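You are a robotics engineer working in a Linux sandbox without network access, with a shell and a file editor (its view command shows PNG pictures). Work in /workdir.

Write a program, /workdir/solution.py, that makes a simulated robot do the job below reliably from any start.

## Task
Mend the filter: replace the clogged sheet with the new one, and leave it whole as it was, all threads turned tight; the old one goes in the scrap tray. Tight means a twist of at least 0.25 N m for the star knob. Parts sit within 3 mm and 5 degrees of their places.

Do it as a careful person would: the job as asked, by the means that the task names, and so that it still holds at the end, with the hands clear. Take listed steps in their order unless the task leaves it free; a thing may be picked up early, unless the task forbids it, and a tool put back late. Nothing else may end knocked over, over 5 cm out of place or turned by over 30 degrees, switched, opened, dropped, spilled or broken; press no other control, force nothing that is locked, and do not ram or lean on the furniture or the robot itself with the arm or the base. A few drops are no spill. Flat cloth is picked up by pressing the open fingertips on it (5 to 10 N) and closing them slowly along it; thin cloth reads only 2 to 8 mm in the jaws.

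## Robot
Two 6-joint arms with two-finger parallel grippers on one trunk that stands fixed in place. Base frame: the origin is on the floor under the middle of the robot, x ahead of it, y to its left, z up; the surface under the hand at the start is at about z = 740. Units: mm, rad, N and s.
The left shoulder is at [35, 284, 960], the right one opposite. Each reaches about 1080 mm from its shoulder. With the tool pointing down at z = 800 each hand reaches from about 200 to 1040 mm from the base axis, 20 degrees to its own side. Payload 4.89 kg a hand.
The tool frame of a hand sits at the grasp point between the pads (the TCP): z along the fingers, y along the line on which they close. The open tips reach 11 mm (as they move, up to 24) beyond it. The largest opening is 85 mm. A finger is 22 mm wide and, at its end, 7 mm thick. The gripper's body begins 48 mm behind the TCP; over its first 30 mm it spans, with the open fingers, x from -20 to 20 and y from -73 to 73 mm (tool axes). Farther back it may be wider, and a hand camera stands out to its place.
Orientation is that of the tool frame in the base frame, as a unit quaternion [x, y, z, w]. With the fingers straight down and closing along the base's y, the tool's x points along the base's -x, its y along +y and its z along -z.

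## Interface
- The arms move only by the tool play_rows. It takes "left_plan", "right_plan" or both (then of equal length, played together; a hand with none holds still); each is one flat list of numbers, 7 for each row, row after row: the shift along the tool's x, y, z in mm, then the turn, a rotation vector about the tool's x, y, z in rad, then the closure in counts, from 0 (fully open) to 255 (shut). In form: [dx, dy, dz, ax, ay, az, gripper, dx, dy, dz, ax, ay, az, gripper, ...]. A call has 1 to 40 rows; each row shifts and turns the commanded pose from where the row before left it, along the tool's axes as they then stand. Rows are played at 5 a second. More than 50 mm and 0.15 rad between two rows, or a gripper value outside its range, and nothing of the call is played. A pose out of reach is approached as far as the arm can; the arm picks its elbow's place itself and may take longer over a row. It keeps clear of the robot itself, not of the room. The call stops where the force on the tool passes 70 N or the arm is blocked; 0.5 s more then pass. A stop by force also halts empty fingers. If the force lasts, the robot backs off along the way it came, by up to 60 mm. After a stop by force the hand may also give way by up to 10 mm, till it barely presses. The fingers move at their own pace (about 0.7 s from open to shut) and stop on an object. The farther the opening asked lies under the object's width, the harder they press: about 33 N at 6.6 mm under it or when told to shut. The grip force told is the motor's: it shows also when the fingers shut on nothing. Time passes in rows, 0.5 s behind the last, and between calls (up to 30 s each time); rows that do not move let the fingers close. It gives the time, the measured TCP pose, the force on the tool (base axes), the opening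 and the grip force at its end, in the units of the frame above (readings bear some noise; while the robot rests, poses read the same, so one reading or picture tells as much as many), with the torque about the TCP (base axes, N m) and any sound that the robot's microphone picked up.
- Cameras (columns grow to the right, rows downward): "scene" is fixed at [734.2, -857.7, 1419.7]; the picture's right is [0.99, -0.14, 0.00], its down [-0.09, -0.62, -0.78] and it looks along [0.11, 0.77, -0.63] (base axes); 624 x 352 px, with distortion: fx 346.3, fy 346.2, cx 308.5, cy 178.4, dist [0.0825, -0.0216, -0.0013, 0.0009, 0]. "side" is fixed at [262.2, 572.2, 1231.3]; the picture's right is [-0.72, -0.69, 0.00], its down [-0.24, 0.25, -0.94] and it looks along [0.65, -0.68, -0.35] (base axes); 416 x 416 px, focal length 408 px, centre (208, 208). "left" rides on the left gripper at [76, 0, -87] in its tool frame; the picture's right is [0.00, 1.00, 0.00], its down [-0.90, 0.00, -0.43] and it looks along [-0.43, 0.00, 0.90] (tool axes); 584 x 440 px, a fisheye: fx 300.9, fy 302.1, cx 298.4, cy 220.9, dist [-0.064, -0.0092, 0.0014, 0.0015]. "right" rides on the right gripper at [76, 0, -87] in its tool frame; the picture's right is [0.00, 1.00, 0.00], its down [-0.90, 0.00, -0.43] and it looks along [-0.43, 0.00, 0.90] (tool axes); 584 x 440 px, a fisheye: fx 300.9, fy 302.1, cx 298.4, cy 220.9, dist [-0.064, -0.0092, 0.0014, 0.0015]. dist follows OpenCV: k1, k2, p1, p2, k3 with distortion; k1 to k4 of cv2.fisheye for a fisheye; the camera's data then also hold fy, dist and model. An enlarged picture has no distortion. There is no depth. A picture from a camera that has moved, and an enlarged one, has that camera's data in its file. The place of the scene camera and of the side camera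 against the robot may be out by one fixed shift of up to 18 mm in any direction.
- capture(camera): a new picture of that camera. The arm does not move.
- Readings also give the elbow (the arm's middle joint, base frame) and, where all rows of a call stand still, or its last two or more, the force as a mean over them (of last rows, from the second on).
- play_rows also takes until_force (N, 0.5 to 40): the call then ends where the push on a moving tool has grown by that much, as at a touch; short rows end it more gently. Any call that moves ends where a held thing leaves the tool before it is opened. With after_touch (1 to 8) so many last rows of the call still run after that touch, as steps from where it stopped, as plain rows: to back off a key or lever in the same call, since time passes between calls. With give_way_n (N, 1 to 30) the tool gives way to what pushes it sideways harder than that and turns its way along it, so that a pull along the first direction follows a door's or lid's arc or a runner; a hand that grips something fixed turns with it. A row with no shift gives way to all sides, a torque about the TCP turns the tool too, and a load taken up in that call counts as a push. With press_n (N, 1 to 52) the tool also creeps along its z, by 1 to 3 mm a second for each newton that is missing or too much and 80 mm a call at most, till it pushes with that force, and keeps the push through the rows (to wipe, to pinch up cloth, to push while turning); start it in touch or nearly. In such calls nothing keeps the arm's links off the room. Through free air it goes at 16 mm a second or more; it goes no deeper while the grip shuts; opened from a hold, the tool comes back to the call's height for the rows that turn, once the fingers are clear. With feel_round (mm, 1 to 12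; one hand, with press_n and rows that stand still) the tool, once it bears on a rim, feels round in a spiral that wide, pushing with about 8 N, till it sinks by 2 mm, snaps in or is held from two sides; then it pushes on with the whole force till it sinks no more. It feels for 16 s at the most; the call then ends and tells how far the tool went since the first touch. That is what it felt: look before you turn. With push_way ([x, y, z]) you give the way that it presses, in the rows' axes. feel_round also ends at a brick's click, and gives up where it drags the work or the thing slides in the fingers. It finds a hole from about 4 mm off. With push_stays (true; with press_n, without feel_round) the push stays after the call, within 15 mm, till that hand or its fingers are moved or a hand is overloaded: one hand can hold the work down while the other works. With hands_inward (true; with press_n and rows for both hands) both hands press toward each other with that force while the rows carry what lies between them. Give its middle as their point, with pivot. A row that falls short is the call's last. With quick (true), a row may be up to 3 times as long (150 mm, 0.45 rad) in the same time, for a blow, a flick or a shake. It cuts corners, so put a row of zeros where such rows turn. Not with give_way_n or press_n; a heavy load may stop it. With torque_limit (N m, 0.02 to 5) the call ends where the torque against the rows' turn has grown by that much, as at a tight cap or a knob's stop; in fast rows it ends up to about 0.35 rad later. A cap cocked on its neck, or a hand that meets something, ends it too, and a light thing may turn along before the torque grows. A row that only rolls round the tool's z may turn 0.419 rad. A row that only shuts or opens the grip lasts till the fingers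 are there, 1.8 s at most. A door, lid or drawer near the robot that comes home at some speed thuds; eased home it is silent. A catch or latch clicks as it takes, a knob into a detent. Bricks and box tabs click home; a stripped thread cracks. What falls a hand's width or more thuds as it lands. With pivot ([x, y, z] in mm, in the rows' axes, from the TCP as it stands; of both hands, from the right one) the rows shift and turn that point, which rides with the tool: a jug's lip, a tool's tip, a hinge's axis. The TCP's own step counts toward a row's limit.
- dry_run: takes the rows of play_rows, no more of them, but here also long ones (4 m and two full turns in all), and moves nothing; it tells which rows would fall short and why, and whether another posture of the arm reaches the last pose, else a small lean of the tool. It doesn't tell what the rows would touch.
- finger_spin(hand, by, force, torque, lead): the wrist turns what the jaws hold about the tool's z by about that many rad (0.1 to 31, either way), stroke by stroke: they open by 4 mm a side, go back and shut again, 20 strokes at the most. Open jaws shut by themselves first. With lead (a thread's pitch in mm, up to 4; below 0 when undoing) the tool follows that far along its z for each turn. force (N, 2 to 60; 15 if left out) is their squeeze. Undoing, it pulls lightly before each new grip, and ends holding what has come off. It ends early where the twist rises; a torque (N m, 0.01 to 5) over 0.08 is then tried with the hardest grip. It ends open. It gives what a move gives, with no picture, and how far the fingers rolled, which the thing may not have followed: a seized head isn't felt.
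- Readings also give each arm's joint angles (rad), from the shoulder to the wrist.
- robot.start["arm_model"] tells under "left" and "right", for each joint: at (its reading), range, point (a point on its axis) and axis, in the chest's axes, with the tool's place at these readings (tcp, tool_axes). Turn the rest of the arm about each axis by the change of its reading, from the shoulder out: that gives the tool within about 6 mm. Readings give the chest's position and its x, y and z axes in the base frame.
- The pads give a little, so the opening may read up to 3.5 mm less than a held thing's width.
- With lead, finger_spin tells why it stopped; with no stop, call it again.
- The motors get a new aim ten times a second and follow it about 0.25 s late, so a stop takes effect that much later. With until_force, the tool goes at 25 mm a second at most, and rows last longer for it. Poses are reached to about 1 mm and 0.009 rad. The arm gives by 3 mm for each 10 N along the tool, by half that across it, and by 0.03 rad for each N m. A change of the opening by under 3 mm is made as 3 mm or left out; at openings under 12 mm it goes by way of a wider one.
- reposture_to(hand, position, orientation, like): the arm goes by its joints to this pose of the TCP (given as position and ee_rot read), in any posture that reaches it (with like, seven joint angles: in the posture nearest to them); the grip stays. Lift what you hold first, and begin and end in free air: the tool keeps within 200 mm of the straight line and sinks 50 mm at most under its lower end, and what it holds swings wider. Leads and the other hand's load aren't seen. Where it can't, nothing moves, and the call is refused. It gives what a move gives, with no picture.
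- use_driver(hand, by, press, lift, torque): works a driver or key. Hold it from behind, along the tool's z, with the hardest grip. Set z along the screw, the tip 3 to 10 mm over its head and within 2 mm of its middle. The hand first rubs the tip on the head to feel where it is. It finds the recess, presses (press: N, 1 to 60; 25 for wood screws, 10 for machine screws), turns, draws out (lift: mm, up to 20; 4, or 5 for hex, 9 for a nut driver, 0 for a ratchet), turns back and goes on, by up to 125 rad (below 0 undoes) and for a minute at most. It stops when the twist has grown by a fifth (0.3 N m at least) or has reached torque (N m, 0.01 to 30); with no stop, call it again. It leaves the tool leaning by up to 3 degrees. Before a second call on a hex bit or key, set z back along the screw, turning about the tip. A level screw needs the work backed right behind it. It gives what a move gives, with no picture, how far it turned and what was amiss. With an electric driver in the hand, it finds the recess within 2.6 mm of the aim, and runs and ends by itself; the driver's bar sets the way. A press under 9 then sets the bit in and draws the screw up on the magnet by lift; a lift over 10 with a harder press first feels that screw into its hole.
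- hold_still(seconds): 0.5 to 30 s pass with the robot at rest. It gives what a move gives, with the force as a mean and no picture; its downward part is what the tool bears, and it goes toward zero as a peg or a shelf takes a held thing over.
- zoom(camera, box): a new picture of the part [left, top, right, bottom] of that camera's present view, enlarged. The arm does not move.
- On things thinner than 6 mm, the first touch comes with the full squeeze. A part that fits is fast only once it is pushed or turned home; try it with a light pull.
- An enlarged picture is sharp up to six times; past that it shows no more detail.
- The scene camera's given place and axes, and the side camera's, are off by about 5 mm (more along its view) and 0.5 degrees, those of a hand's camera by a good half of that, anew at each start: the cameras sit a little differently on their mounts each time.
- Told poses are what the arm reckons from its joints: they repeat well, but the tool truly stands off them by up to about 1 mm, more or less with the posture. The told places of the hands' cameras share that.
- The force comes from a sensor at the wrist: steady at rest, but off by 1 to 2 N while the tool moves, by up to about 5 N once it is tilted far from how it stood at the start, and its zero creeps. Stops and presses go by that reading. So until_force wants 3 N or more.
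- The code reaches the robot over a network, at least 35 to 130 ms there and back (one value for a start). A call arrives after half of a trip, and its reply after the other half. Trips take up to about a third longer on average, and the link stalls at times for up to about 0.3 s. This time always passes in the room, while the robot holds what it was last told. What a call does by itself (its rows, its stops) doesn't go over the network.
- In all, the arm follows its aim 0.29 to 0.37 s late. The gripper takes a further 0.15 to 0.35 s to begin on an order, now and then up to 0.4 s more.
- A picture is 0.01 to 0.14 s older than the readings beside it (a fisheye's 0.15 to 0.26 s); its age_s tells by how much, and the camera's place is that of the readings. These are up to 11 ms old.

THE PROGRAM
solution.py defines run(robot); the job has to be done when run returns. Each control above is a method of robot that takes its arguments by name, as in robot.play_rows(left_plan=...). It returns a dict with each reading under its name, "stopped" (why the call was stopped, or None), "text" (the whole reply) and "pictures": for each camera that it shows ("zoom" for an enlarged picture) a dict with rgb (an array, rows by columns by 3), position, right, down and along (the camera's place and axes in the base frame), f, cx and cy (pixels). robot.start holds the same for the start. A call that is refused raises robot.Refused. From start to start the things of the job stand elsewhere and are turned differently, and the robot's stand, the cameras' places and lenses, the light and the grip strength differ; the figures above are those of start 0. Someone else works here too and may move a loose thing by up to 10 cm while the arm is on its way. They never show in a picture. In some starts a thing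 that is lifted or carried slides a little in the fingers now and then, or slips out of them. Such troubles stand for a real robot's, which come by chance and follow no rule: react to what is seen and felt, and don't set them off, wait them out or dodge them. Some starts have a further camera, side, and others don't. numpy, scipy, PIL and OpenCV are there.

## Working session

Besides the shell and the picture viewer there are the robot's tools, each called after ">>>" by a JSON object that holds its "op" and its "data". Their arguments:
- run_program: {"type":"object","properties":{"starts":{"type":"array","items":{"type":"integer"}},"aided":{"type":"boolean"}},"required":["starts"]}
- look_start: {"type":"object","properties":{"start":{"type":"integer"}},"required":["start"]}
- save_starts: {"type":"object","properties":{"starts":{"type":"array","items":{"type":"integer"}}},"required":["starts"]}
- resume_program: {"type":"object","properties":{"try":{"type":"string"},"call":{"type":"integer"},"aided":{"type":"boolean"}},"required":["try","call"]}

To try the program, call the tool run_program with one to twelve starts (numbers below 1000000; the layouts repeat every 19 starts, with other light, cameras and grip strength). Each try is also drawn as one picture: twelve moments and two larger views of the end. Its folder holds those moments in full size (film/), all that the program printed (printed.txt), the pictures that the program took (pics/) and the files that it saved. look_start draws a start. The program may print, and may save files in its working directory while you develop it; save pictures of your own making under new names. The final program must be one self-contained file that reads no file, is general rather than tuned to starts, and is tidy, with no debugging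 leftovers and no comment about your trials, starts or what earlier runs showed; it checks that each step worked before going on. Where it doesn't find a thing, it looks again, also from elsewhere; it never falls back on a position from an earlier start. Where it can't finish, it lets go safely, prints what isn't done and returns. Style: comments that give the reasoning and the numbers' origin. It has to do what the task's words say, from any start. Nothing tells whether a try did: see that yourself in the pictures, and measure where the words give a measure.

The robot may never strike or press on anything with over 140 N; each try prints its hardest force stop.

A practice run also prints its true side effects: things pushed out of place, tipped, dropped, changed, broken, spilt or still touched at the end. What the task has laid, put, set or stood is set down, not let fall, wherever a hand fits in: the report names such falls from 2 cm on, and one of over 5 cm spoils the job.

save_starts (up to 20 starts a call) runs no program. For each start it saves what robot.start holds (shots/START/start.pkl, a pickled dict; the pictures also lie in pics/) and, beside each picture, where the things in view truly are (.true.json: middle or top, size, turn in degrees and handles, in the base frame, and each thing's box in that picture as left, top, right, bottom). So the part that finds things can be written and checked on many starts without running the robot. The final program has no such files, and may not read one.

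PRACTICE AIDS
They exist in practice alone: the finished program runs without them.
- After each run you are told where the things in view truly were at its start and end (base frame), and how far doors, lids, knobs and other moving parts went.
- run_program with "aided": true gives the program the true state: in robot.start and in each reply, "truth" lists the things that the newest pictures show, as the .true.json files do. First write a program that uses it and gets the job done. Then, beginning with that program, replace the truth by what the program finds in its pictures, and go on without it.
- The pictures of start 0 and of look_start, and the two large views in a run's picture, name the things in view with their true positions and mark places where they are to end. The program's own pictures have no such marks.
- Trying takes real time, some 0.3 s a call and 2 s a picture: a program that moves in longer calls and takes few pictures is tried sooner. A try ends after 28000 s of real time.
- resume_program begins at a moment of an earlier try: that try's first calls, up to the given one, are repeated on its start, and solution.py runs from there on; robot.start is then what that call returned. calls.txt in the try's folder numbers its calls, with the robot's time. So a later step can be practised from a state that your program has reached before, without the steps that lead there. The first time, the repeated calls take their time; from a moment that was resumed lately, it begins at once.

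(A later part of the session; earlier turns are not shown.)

>>> {"op": "resume_program", "data": {"try": "014_start7", "call": 75, "aided": true}}

```text
start 7: the program ran to its end; ended at 224 s after 116 calls; force stops 0; side effects: none; picture: runs/015_start7/film.png
truly, at the start (base frame, mm): new sheet middle [933.0, 219.0, 758.0], turned -107.0 degrees; hop screen middle [860.0, 0.0, 806.0], turned -90.0 degrees; filter frame middle [860.0, 0.0, 797.0], turned -90.0 degrees; pressure plate middle [860.0, 0.0, 840.0], turned -90.0 degrees; star knob middle [860.0, 68.0, 833.0], turned -90.0 degrees; star knob middle [860.0, -68.0, 833.0], turned -90.0 degrees; clogged sheet middle [860.0, 0.0, 788.0], turned -90.0 degrees; scrap tray top [880.0, -320.0, 744.0], turned -90.0 degrees; sheet rest middle [837.0, 249.0, 748.0], turned -107.0 degrees
truly, at the end (base frame, mm): new sheet middle [933.0, 219.0, 758.0], turned -107.0 degrees; hop screen middle [860.0, 0.0, 806.0], turned -90.0 degrees; filter frame middle [860.0, 0.0, 797.0], turned -90.0 degrees; pressure plate middle [860.0, 0.0, 840.0], turned -90.0 degrees; star knob middle [860.0, 68.0, 833.0], turned -90.0 degrees; star knob middle [860.0, -68.0, 834.0], turned -48.0 degrees; clogged sheet middle [860.0, 0.0, 788.0], turned -90.0 degrees; scrap tray top [880.0, -320.0, 744.0], turned -90.0 degrees; scrap tray middle [880.0, -320.0, 755.0], turned -90.0 degrees; sheet rest middle [837.0, 249.0, 748.0], turned -107.0 degrees; leaflet middle [1169.0, 122.0, 873.0], turned -88.0 degrees
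undo -89:-0.14 -86:-0.04 -85:-0.12 -83:-0.10 -82:-0.10 -80:-0.03 -78:-0.09 -76:-0.09 -74:-0.07 -73:-0.06 -71:-0.07 -69:-0.07 -68:-0.06 -66:-0.04 -64:-0.03 -62:-0.07 -61:-0.05 -59:-0.03 -57:-0.04 -56:-0.03 -54:-0.06 -52:-0.06 -50:-0.05 -49:-0.06
do -50:0.02 -52:0.03 -54:0.03 -56:0.03 -57:0.02 -59:0.03 -60:0.03 -63:0.01 -64:0.02 -66:0.03 -67:0.03 -69:0.03 -71:0.04 -73:0.04 -74:0.05 -76:0.06 -78:0.07 -80:0.04 -81:0.10 -83:0.10 -84:0.12 -86:0.13 -88:0.04 -89:0.02 -91:0.18 -92:0.02 -94:0.08 -96:0.34 -97:0.14 -98:0.25 -100:0.38 -101:0.53 -102:0.51 -104:0.54 -105:0.59 -106:0.55 -107:0.75 -108:0.81 -109:0.74 -109:0.67 -109:0.61 -109:0.46 -109:0.55 -110:0.65 -110:0.85 -111:0.72 -112:1.01 -113:0.55 -113:0.85 -113:0.12
undo -113:-0.29 -113:-0.63 -112:-0.85 -110:-0.53 -109:-0.70 -107:-0.66 -106:-0.45 -104:-0.56 -102:-0.51 -101:-0.37 -99:-0.12 -97:-0.35 -95:-0.19 -94:-0.26 -92:-0.03 -90:0.00 -88:-0.12 -86:-0.13 -84:-0.12 -83:-0.11 -81:-0.10 -79:-0.08 -77:-0.07 -76:-0.09 -74:-0.08 -72:-0.07 -70:-0.07 -69:-0.07 -67:-0.06 -65:-0.07 -64:-0.05 -62:-0.06 -60:-0.04 -58:-0.06 -57:-0.05 -55:-0.06 -53:-0.06 -51:-0.06 -50:-0.06 -48:-0.05
```

```bash
cd /workdir/dev; ls; cat build.sh; wc -l p*.py; cat p0_head.py p1_vision.py
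```

```text
build.sh
cam.py
clean.py
core.py
e1.py
e10.py
e11.py
e2.py
e3.py
e4.py
e5.py
e6.py
e7.py
e8.py
e9.py
last.sh
mont.py
p0_head.py
p1_vision.py
p2_arm.py
p3_job.py
p9_debug.py
tight.py
vt.py
#!/bin/bash
cd /workdir; cat dev/p0_head.py dev/p1_vision.py dev/p2_arm.py dev/p3_job.py > dev/clean.py
if [ "$1" = clean ]; then cp dev/clean.py solution.py; else cat dev/clean.py dev/p9_debug.py > solution.py; fi
python3 -c "exec(open('solution.py').read())" && wc -l solution.py; date
   77 p0_head.py
  230 p1_vision.py
  126 p2_arm.py
  531 p3_job.py
   54 p9_debug.py
 1018 total
from itertools import chain

import cv2
import numpy as np
from numpy.linalg import inv, norm
from scipy.optimize import least_squares
from scipy.spatial.transform import Rotation

UP = np.array([0.0, 0.0, 1.0])


class Mishap(Exception):
    """Something went otherwise than expected; the step may be tried anew."""


class Trouble(Exception):
    """A step that cannot be done."""


# ---------------------------------------------------------------- poses


def pose(position, rotation=np.eye(3)):
    """A 4 x 4 transform."""
    T = np.eye(4)
    T[:3, :3], T[:3, 3] = rotation, position
    return T


def turn(vector):
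    return Rotation.from_rotvec(vector).as_matrix()


def turn_between(A, B):
    """The rotation vector from pose A to pose B, in A's axes."""
    return Rotation.from_matrix(A[:3, :3].T @ B[:3, :3]).as_rotvec()


def level(x, y, z, yaw=0.0):
    return pose([x, y, z], turn(UP * yaw))


def yaw_of(T):
    return np.arctan2(T[1, 0], T[0, 0])


def tilt_of(T):
    return np.arccos(min(1.0, abs(T[2, 2])))


def moved(T, shift):
    """T shifted along the base's axes."""
    return pose(T[:3, 3] + shift, T[:3, :3])


def at_height(T, z):
    return moved(T, UP * (z - T[2, 3]))


def nudged(T, step):
    """T shifted by step[:3] and turned by step[3:], in its own axes."""
    return T @ pose(step[:3], turn(step[3:]))


def apply(T, points):
    return points @ T[:3, :3].T + T[:3, 3]


def wrap(angle, period=2 * np.pi):
    return (angle + period / 2) % period - period / 2


def hand_down(x, y, z, yaw=0.0, lean=0.0):
    """A tool pose with the fingers down. At yaw 0 the camera is on the robot's
    side; a lean swings the fingertips away from the camera's side."""
    return level(x, y, z, yaw) @ pose([0, 0, 0], turn([0, np.pi - lean, 0]))



# ---------------------------------------------------------------- shapes

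def oblong(half_x, half_y, corner=0.0, x=0.0, y=0.0, facets=6):
    """An anticlockwise outline with round corners; a circle if they meet."""
    points = []
    for k, signs in enumerate([(1, 1), (-1, 1), (-1, -1), (1, -1)]):
        angles = (k + np.linspace(0, 1, facets + 1)) * np.pi / 2
        middle = np.array([half_x - corner, half_y - corner]) * signs + [x, y]
        points += list(middle + corner * np.c_[np.cos(angles), np.sin(angles)])
    return np.array(points)


class Face:
    """A level face of a part: an outline less its holes, from low to high."""

    def __init__(self, colour, low, high, outlines, holes=()):
        self.colour, self.low, self.high = colour, low, high
        self.outlines, self.holes = list(outlines), list(holes)
        points, normals = [], []
        for loop in self.outlines + [hole[::-1] for hole in self.holes]:
            sides = np.roll(loop, -1, axis=0) - loop
            lengths = norm(sides, axis=1)
            ends = np.cumsum(lengths)
            for along in np.arange(1.3, ends[-1], min(3.0, ends[-1] / 24)):
                k = np.searchsorted(ends, along)
                way = sides[k] / lengths[k]
                points.append([*(loop[k] + way * (along - ends[k] + lengths[k])), high])
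                normals.append([way[1], -way[0], 0.0])
        self.points, self.normals = np.array(points), np.array(normals)

    def stencil(self, yaw, pitch):
        """The face drawn from above, turned by yaw, at pitch mm a pixel."""
        half = int((np.hypot(*self.points[:, :2].T).max() + 8) / pitch)
        drawing = np.zeros((2 * half + 1,) * 2, np.uint8)
        for loops, value in ((self.outlines, 255), (self.holes, 0)):
            for loop in loops:
                corners = (loop @ turn(UP * yaw)[:2, :2].T / pitch + half)[:, ::-1]
                cv2.fillPoly(drawing, [np.int32(np.round(corners * 16))], value, shift=4)
        return cv2.GaussianBlur(drawing / np.float32(255), (0, 0), 0.8)


# All sizes were measured in the hand cameras' pictures. A part's frame lies in the
# middle of its underside, x along the tabs and y along the line of the two studs.
STUD_Y = 68.0
BODY = oblong(55, 85, 14, facets=3)
HOLES = [oblong(6, 6, 6, y=side * STUD_Y) for side in (1, -1)]
TABBED = np.vstack([[[83, -15], [83, 15], [55, 15]], BODY[:8],
                    [[-55, 15], [-83, 15], [-83, -15], [-55, -15]], BODY[8:], [[55, -15]]])
TABS = [oblong(14, 15, x=side * 69) for side in (1, -1)]
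WINDOWS = [oblong(42, 21.25, y=side * 28.25) for side in (1, -1)]
GROOVES = [oblong(1.5, 50, x=x) for x in range(-36, 37, 8)]
ROUND = np.linspace(0, 2 * np.pi, 72, endpoint=False)
STAR = (19.3 + 1.2 * np.cos(6 * ROUND))[:, None] * np.c_[np.cos(ROUND), np.sin(ROUND)]

SHAPES = {
    'base': [Face('blue', -12, 0, [BODY]), Face(None, 0, 0, GROOVES)],
    'old sheet': [Face('brown', 0, 4, [TABBED], HOLES)],
    'new sheet': [Face('white', 0, 4, [TABBED], HOLES)],
    'frame': [Face('blue', 0, 14, [BODY], HOLES + WINDOWS)],
    'screen': [Face('yellow', 0, 4, [TABBED], HOLES + [oblong(44, 50)])],
    'plate': [Face('steel', 0, 9, [BODY], HOLES)],
    'knob': [Face('black', 19, 33, [STAR])],
    'tray': [Face('red', 0, 30, [oblong(115, 115, 12)])],
    # The shut filter, in the frame of its base's top.
    'filter': [Face('steel', 22, 31, [BODY]), Face('yellow', 18, 22, TABS),
               Face('black', 50, 64, [oblong(19.3, 19.3, 19.3, y=side * STUD_Y) for side in (1, -1)])],
}


# ---------------------------------------------------------------- pictures

def ramp(value, none, full):
    return np.clip((value - none) / (full - none), 0, 1)


def band(value, low, high, blur):
    return ramp(value, low - blur, low) * ramp(value, high + blur, high)


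class View:
    """One picture of a hand's fisheye camera, taken from the pose `camera`."""

    def __init__(self, picture, camera):
        self.lens, self.camera = picture, camera
        rgb = cv2.GaussianBlur(np.float32(picture['rgb']), (0, 0), 0.6)
        # Exposure and cast vary, so colours are told against the grey of the table,
        # which is most of what is neither coloured, dark nor blinding.
        high, low = rgb.max(axis=2), rgb.min(axis=2)
        grey = np.median(rgb[(low > 0.72 * high) & (low > 70) & (high < 245)], axis=0)
        self.light = np.float32(rgb / grey)
        hue, strength, bright = cv2.split(cv2.cvtColor(self.light, cv2.COLOR_RGB2HSV))
        red, green, blue = cv2.split(cv2.GaussianBlur(self.light, (0, 0), 1.2))
        coloured, plain = ramp(strength, 0.25, 0.45), ramp(strength, 0.3, 0.18)
        # The table is a little greener than the steel.
        purple = ((red + blue) / 2 - green) / (green + 0.05)
        self.colours = {
            'yellow': coloured * band(hue, 41, 60, 5), 'brown': coloured * band(hue, 22, 36, 5),
            'red': coloured * band((hue + 180) % 360, 170, 193, 6), 'blue': coloured * band(hue, 200, 240, 15),
            'white': plain * ramp(bright, 1.03, 1.22), 'black': ramp(strength, 0.5, 0.3) * ramp(bright, 0.68, 0.5),
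            'steel': plain * ramp(purple, 0.008, 0.03) * ramp(bright, 0.35, 0.5)}
        # Bare table is grey and has no sharp edges, though it may lie in a shadow.
        self.bare = (strength < 0.2) & (bright > 0.3) & (bright < 1.45) & (np.hypot(*np.gradient(green)) < 0.032)
        # The fingers are the dark shapes that come in from the lower border,
        # and the fisheye's circle ends about 300 px from its middle.
        rows, columns = np.indices(bright.shape)
        dark = np.uint8((bright < 0.42) & (high - low < 25) & (rows > 240))
        _, blobs = cv2.connectedComponents(dark)
        fingers = np.isin(blobs, blobs[-3]) & (dark > 0)
        fingers = cv2.dilate(np.uint8(fingers), np.ones((7, 7), np.uint8))
        self.clear = np.float32((fingers == 0) & (np.hypot(columns - picture['cx'], rows - picture['cy']) < 290))

    def project(self, points, camera=None):
        camera = self.camera if camera is None else camera
        x, y, z = np.moveaxis((points - camera[:3, 3]) @ camera[:3, :3], -1, 0)
        off = np.hypot(x, y) + 1e-9
        angle = np.minimum(np.arctan2(off, z), 1.5)
        scale = angle * np.polyval([*self.lens['dist'][::-1], 1], angle ** 2) / off
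        return np.stack([x * scale * self.lens['f'] + self.lens['cx'],
                         y * scale * self.lens['fy'] + self.lens['cy']], axis=-1)

    @staticmethod
    def sample(image, pixels):
        return cv2.remap(np.float32(image), np.float32(pixels), None, cv2.INTER_LINEAR)

    def plan(self, T, steps):
        """The pixels of a square grid in the xy plane of T: sampling them gives a view from above."""
        x, y = np.meshgrid(steps, steps, indexing='ij')
        return self.project(apply(T, np.stack([x, y, 0 * x], axis=-1)))


def edge_field(image):
    """The edges of an image as two planes that hold twice their direction, so that
    an edge matches whichever of its sides is brighter. Strong edges count no more than clear ones."""
    image = np.atleast_3d(image)
    a, b = np.gradient(image, axis=(0, 1))
    weight = (a * a + b * b).sum(axis=2) + 0.001 * image.shape[2]
    return [np.float32(part.sum(axis=2) / weight) for part in (a * a - b * b, 2 * a * b)]


def search(view, shape, near, reach, yaws, pitch=2.5):
    """The level pose within reach of `near`, at its height, where the shape's colours and
    edges match the picture best, and how well (1 is perfect)."""
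    steps = np.arange(-int((reach + 130) / pitch), int((reach + 130) / pitch) + 1) * pitch
    faces, planes = [face for face in SHAPES[shape] if face.colour], []
    for face in faces:
        pixels = view.plan(pose(near + UP * face.high), steps)
        clear = cv2.erode(view.sample(view.clear, pixels), None)
        edges = edge_field(cv2.GaussianBlur(view.sample(view.light, pixels), (0, 0), 0.7))
        planes.append([plane * clear for plane in (2 * view.sample(view.colours[face.colour], pixels) - 1, *edges)])
    allowed = np.hypot(*np.meshgrid(steps, steps)) <= reach
    best = (-np.inf, None)
    for yaw in yaws:
        score = 0
        for face, plane in zip(faces, planes):
            inside = face.stencil(yaw, pitch)
            around = cv2.dilate(inside, np.ones((7, 7), np.uint8)) - inside
            edges = edge_field(inside * 0.3)
            kernels = [(inside / inside.sum() - around / around.sum()) / 2] + [e / np.hypot(*edges).sum() for e in edges]
            score = score + sum(cv2.filter2D(p, -1, k) for p, k in zip(plane, kernels)) / (2 * len(faces))
        i, j = np.unravel_index(np.argmax(np.where(allowed, score, -1)), score.shape)
        if score[i, j] > best[0]:
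            best = (score[i, j], level(near[0] + steps[i], near[1] + steps[j], near[2], yaw))
    return best[1], best[0]


def match_edges(view, faces, T, span):
    """Looks for each point of the faces' outlines across its edge, within span pixels of
    where the pose T puts it. Gives rows of: the point (3), the pixel found (2), the edge's
    normal in the picture (2); and how many points were in view."""
    rows, in_view = [], 0
    eye = apply(inv(T), view.camera[:3, 3])
    steps = np.arange(-span - 3, span + 3.1, 0.5)
    for face in faces:
        points, feet = face.points, face.points - UP * (face.high - face.low)
        wall_shows = np.sum((eye - points) * face.normals, axis=1) > 0
        along = np.cross(UP, face.normals)
        pixels = view.project(apply(T, points))
        tangents = view.project(apply(T, points + along * 0.1)) - pixels
        tangents /= norm(tangents, axis=1)[:, None] + 1e-12
        normals = tangents[:, ::-1] * [-1, 1]
        # Of a wall that shows only as a thin strip, the foot is the edge that stands out.
        foot_pixels = view.project(apply(T, feet))
        strip = np.abs(np.sum((foot_pixels - pixels) * normals, axis=1))
        thin = wall_shows & ((strip < 4) | (face.high - face.low < 5)) & (face.colour != 'steel')
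        points, pixels = np.where(thin[:, None], feet, points), np.where(thin[:, None], foot_pixels, pixels)
        line = pixels[:, None] + steps[:, None] * normals[:, None]
        profile = sum(view.sample(view.light, line + k * tangents[:, None]) for k in (-1, 0, 1)) / 3
        change = norm(profile[:, 2:] - profile[:, :-2], axis=2)[:, 4:-4]
        merit = np.sqrt(change) * np.exp(-0.5 * (steps[5:-5] / span) ** 2)
        if face.colour not in (None, 'steel'):
            own = view.sample(view.colours[face.colour], line)
            merit *= 0.3 + np.where((thin | ~wall_shows)[:, None], np.maximum(own[:, :-10] - own[:, 10:], 0), own[:, :-10])
        peak = (change[:, 1:-1] >= change[:, :-2]) & (change[:, 1:-1] > change[:, 2:]) & (change[:, 1:-1] > 0.03)
        k = np.argmax(merit[:, 1:-1] * peak, axis=1)
        n = np.arange(len(k))
        before, top, after = change[n, k], change[n, k + 1], change[n, k + 2]
        offset = steps[6 + k] + 0.25 * (before - after) / np.minimum(before - 2 * top + after, -1e-9)
        found = pixels + offset[:, None] * normals
        clear = view.sample(view.clear, line)[:, len(steps) // 2 - 4:len(steps) // 2 + 5].min(axis=1) > 0.99
        if face.colour != 'black':
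            clear &= view.sample(view.colours['black'], found[:, None] - 3 * normals[:, None])[:, 0] < 0.9
        in_view += clear.sum()
        rows.append(np.c_[points, found, normals][clear & peak[n, k]])
    return np.vstack(rows), in_view


def misses(view, matches, T, camera=None):
    """How many pixels the matched edges lie from where the pose T puts them."""
    return np.sum((view.project(apply(T, matches[:, :3]), camera) - matches[:, 3:5]) * matches[:, 5:], axis=1)


def softened(miss, scale):
    """Misses reshaped so that, squared, those far beyond scale hardly count (Cauchy)."""
    return np.sign(miss) * scale * np.sqrt(np.log1p((miss / scale) ** 2))


def fit(view, shape, guess, doubt, spans=(12, 8, 5, 3, 2)):
    """Refines a pose by the shape's edges. doubt says how far the guess may be out, in mm along and
    rad about its axes. Gives the pose, the share of the outline in view that fits, and the matches."""
    step, doubt = np.zeros(6), np.asarray(doubt, float)
    for span in spans:
        matches, in_view = match_edges(view, SHAPES[shape], nudged(guess, step * doubt), span)
        if len(matches) < 12:
            return guess, 0.0, matches
        step = least_squares(lambda s: np.r_[softened(misses(view, matches, nudged(guess, s * doubt)), span / 4), s],
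                             step, method='lm', max_nfev=80).x
    T = nudged(guess, step * doubt)
    return T, np.sum(np.abs(misses(view, matches, T)) < 1.0) / max(in_view, 20), matches
```

```bash
cd /workdir/dev; cat p2_arm.py; cat p9_debug.py
```

```text
# ---------------------------------------------------------------- arms

# The opening in mm that the jaws take at these closures, as read from them.
OPENINGS, CLOSURES = [0, 18.4, 30.3, 41.1, 52.4, 61.2, 65.3, 85.3], [255, 200, 165, 130, 100, 70, 60, 0]
TIP = 23.7            # how far nearly shut fingertips reach beyond the TCP
MAX_STRETCH = 814     # upper arm and forearm add up to 817 mm
MAX_ROLL = 2.98       # the wrist's range is 3.05 rad either way


class Arm:
    def __init__(self, robot, name):
        self.robot, self.name = robot, name
        self.side = 1 if name == 'left' else -1
        self.shoulder = np.add(robot.start['chest position'], robot.start['arm_model'][name]['point'][0])
        self.closure = 0
        self.read(robot.start)
        self.told_axes = self.T[:3, :3].T @ self.camera_axes(robot.start['pictures'][name])
        self.mount = pose([76, 0, -87], self.told_axes)   # the camera in the tool's frame
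        self.filter = None                                # the filter's base as this arm reckons it
        self.load = None                                  # the part in the jaws
        self.hold = None                                  # its pose in the tool's frame

    def read(self, reply):
        self.reply = reply
        self.T = pose(reply[self.name + '_position'], Rotation.from_quat(reply[self.name + '_ee_rot']).as_matrix())
        self.width = reply[self.name + '_width']
        self.force = np.array(reply.get(self.name + '_mean force', reply[self.name + '_ft_force']))
        self.twist = reply[self.name + '_ft_torque'][2]

    def posture(self, T):
        """How far the arm is stretched, and how its wrist is rolled, at the tool pose T. From the arm
        model: the wrist lies 242 mm behind the TCP, 133.3 mm beside the arm's plane, on a 99.7 mm link."""
        way = T[:3, 2]
        wrist = T[:3, 3] - 242 * way - self.shoulder
        bearing = np.arctan2(wrist[1], wrist[0]) + self.side * np.arcsin(min(1, 133.3 / norm(wrist[:2])))
        out = np.array([np.cos(bearing), np.sin(bearing), 0])
        link = np.cross(way, np.cross(UP, out))
        link /= norm(link)
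        end = wrist - 99.7 * link
        return np.hypot(end @ out, end[2]), np.arctan2(np.cross(T[:3, 0], link) @ way, -link @ T[:3, 0])

    def roll_at(self, T=None):
        return self.posture(self.T if T is None else T)[1]

    def rolled(self, T, roll):
        """T turned about the tool's z till the wrist stands at that roll."""
        return nudged(T, [0, 0, 0, 0, 0, roll - self.roll_at(T)])

    def within_reach(self, T):
        """The pose nearest to T that the arm can take."""
        while self.posture(T)[0] > MAX_STRETCH:
            inward = (self.shoulder - T[:3, 3]) * [1, 1, 0]
            T = moved(T, inward / norm(inward))
        return self.rolled(T, np.clip(self.roll_at(T), -MAX_ROLL, MAX_ROLL))

    def play(self, steps, **options):
        """Plays rows of six numbers with the present closure. Tells whether an asked-for stop came."""
        for first in range(0, len(steps), 40):
            plan = [float(v) for step in steps[first:first + 40] for v in (*step, self.closure)]
            self.read(self.robot.play_rows(**{self.name + '_plan': plan}, **options))
            if self.load and self.width < self.load.grip.least:
                raise Mishap(f'the {self.load.name} has left the fingers')
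            if self.reply['stopped']:
                if 'until_force' in options or 'torque_limit' in options:
                    return True
                raise Mishap(self.reply['stopped'])
        return False

    def rest(self):
        self.read(self.robot.hold_still(seconds=0.5))

    def jaws(self, opening):
        closure = float(np.interp(opening, OPENINGS, CLOSURES))
        if closure != self.closure:
            self.closure = closure
            self.play([np.zeros(6)])

    def shift(self, by, step=45.0, **options):
        """A straight move along the base's axes that leaves the orientation alone."""
        count = max(1, int(np.ceil(norm(by) / step)))
        return self.play([[*(self.T[:3, :3].T @ by / count), 0, 0, 0]] * count, **options)

    def feel(self, by, force=5.0, step=5.0):
        """A slow vertical move that ends at a touch, and tells whether there was one."""
        return self.shift(UP * by, step, until_force=force)

    def roll(self, by, advance=0.0, rate=0.41, **options):
        count = max(1, int(np.ceil(abs(by) / rate)))
        return self.play([[0, 0, advance / count, 0, 0, by / count]] * count, **options)

    def go(self, T):
        """A straight move through free air. A large turn is made as a pure roll, which keeps within
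        the wrist's range, and at the end nearer to the robot, where a load has room to swing."""
        T = self.within_reach(T)
        roll = self.roll_at(T) - self.roll_at()
        if abs(roll) > 0.6:
            if self.load and T[0, 3] < self.T[0, 3] - 20:
                self.go(self.rolled(T, self.roll_at()))
            self.roll(roll, rate=0.3 if self.load else 0.41)
        swing, way = turn_between(self.T, T), T[:3, 3] - self.T[:3, 3]
        count = int(max(1, np.ceil(norm(way) / (35 if self.load else 48)), np.ceil(norm(swing) / 0.14)))
        self.play([[*((self.T[:3, :3] @ turn(swing * k / count)).T @ way / count), *(swing / count)]
                   for k in range(count)])

    def travel(self, T, height):
        """Takes the hand to T by a way on which the TCP crosses the table no lower than height."""
        if norm(T[:2, 3] - self.T[:2, 3]) > 25 or abs(self.roll_at(T) - self.roll_at()) > 0.6:
            if self.T[2, 3] < height - 5:
                self.go(at_height(self.T, height))
            if T[2, 3] < height - 5:
                self.go(at_height(T, height))
        self.go(T)

    @staticmethod
    def camera_axes(picture):
        return Rotation.from_matrix(np.array([picture[k] for k in ('right', 'down', 'along')]).T).as_matrix()

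    def look(self):
        # The picture is up to 0.26 s old, so the hand must have stood for that long.
        self.rest()
        picture = self.robot.capture(camera=self.name)['pictures'][self.name]
        # The camera's axes are told to more digits than the tool's quaternion.
        self.T = pose(self.T[:3, 3], self.camera_axes(picture) @ self.told_axes.T)
        return View(picture, self.T @ self.mount)

# ================= development logging (not part of the final program)
import traceback as _tb, pickle as _pk, sys as _sys
np.set_printoptions(suppress=True, linewidth=220, precision=2)
_LOG = []; _TRUTH = {}; _NAMES = {'old sheet': 'clogged sheet', 'frame': 'filter frame', 'screen': 'hop screen', 'plate': 'pressure plate', 'knob': 'star knob', 'tray': 'scrap tray', 'filter': 'filter frame'}
_HALF = {'old sheet': 2, 'new sheet': 2, 'frame': 7, 'screen': 2, 'plate': 32.5, 'knob': 16.5, 'tray': 15, 'filter': 11}
def _log(*a): _LOG.append(' '.join(str(x) for x in a))
def _ps(T): return 'None' if T is None else '(%.1f %.1f %.1f y%.1f t%.3f)' % (*T[:3, 3], np.degrees(yaw_of(T)), tilt_of(T))
def _tr(shape): return [(t['centre'], t['yaw'] + 90, t['tilt']) for t in _TRUTH.get(_NAMES.get(shape, shape), [])]
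class _Robot:
    def __init__(s, r): s.r = r; s.start = r.start; s.Refused = r.Refused; s.n = 0; s.arm = 'right'
    def __getattr__(s, name):
        def call(**k):
            r = getattr(s.r, name)(**k); s.n += 1
            seen = {}
            for t in r.get('truth', []):
                if 'centre' in t: seen.setdefault(t['name'], []).append(t)
            for n, ts in seen.items():
                if [(t['centre'], t['yaw'], t['tilt']) for t in ts] != [(t['centre'], t['yaw'], t['tilt']) for t in _TRUTH.get(n, [])] and name != 'capture': _log('          ~', n, [(t['centre'], t['yaw'] + 90, t['tilt']) for t in ts])
            _TRUTH.update(seen)
            if name == 'capture': _log('  #%d capture %s' % (s.n, k['camera'])); return r
            plan = None
            for h in ('left', 'right'):
                if h + '_plan' in k: s.arm = h; plan = np.reshape(k[h + '_plan'], (-1, 7))
            h = s.arm; extra = [l[:150] for l in r['text'].split('\n') if l and not l.startswith(('left', 'right', 'chest', 'time_s', 'stopped'))]
            _log('  #%d %.0fs %s' % (s.n, r['time_s'], h[0]), 'still' if plan is None else '%dr %s g%d' % (len(plan), plan[:, :6].sum(0), plan[-1, 6]), *['%s=%s' % (a[:7], b) for a, b in k.items() if 'plan' not in a and a != 'seconds'],
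                 '>', r[h + '_position'], 'q', r[h + '_joint angles'][6], 'F', r.get(h + '_mean force', r[h + '_ft_force']), 'M', r[h + '_ft_torque'][2], 'w', r[h + '_width'], r[h + '_gripper_force'], ('STOP ' + r['stopped'][8:110]) if r['stopped'] else '', extra or '')
            return r
        return call
def _wrap_fn(name, show):
    f = globals()[name]
    def g(*a, **k):
        out = f(*a, **k); _log('   ', name, show(a, out)); return out
    globals()[name] = g
_wrap_fn('search', lambda a, o: '%s r%d %s %.2f' % (a[1], a[3], _ps(o[0]), o[1]))
_wrap_fn('fit', lambda a, o: '%s %s share %.2f n%d  centre %s truth %s' % (a[1], _ps(o[0]), o[1], len(o[2]), apply(o[0], UP * _HALF.get(a[1], 0)), _tr(a[1])))
def _wrap_m(name):
    f = getattr(Job, name)
    def g(self, *a, **k):
        _log('==', name, *[getattr(x, 'name', '') for x in a])
        try: out = f(self, *a, **k)
        except (Mishap, Trouble) as e: _log('!!', name, repr(e)); raise
        if name == 'calibrate': _log('   filter', _ps(a[0].filter), 'yaw mrad %.1f' % (1e3 * yaw_of(a[0].filter)), 'mount', a[0].mount[:3, 3], _tr('filter'))
        if name == 'reserve_spot': _log('   spot', a[0].name, _ps(a[0].spot))
        if name == 'check_hold': _log('   hold', out, a[0].hold[:3, 3], Rotation.from_matrix(a[0].hold[:3, :3] @ turn([0, np.pi, 0])).as_euler('xyz') * 100)
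        if name == 'map_table': cv2.imwrite('free.png', np.uint8(self.free[::-1, ::-1]) * 255)
        return out
    setattr(Job, name, g)
for _n in [n for n in vars(Job) if not n.startswith('_') and n not in ('level', 'choose', 'use', 'insist', 'retire', 'overviews') and callable(getattr(Job, n))]: _wrap_m(_n)
_run = run
def run(robot):
    try: _run(_Robot(robot))
    except Exception: _log(_tb.format_exc()); print(_tb.format_exc()[-600:])
    finally: open('log.txt', 'w').write('\n'.join(_LOG) + '\n')
```

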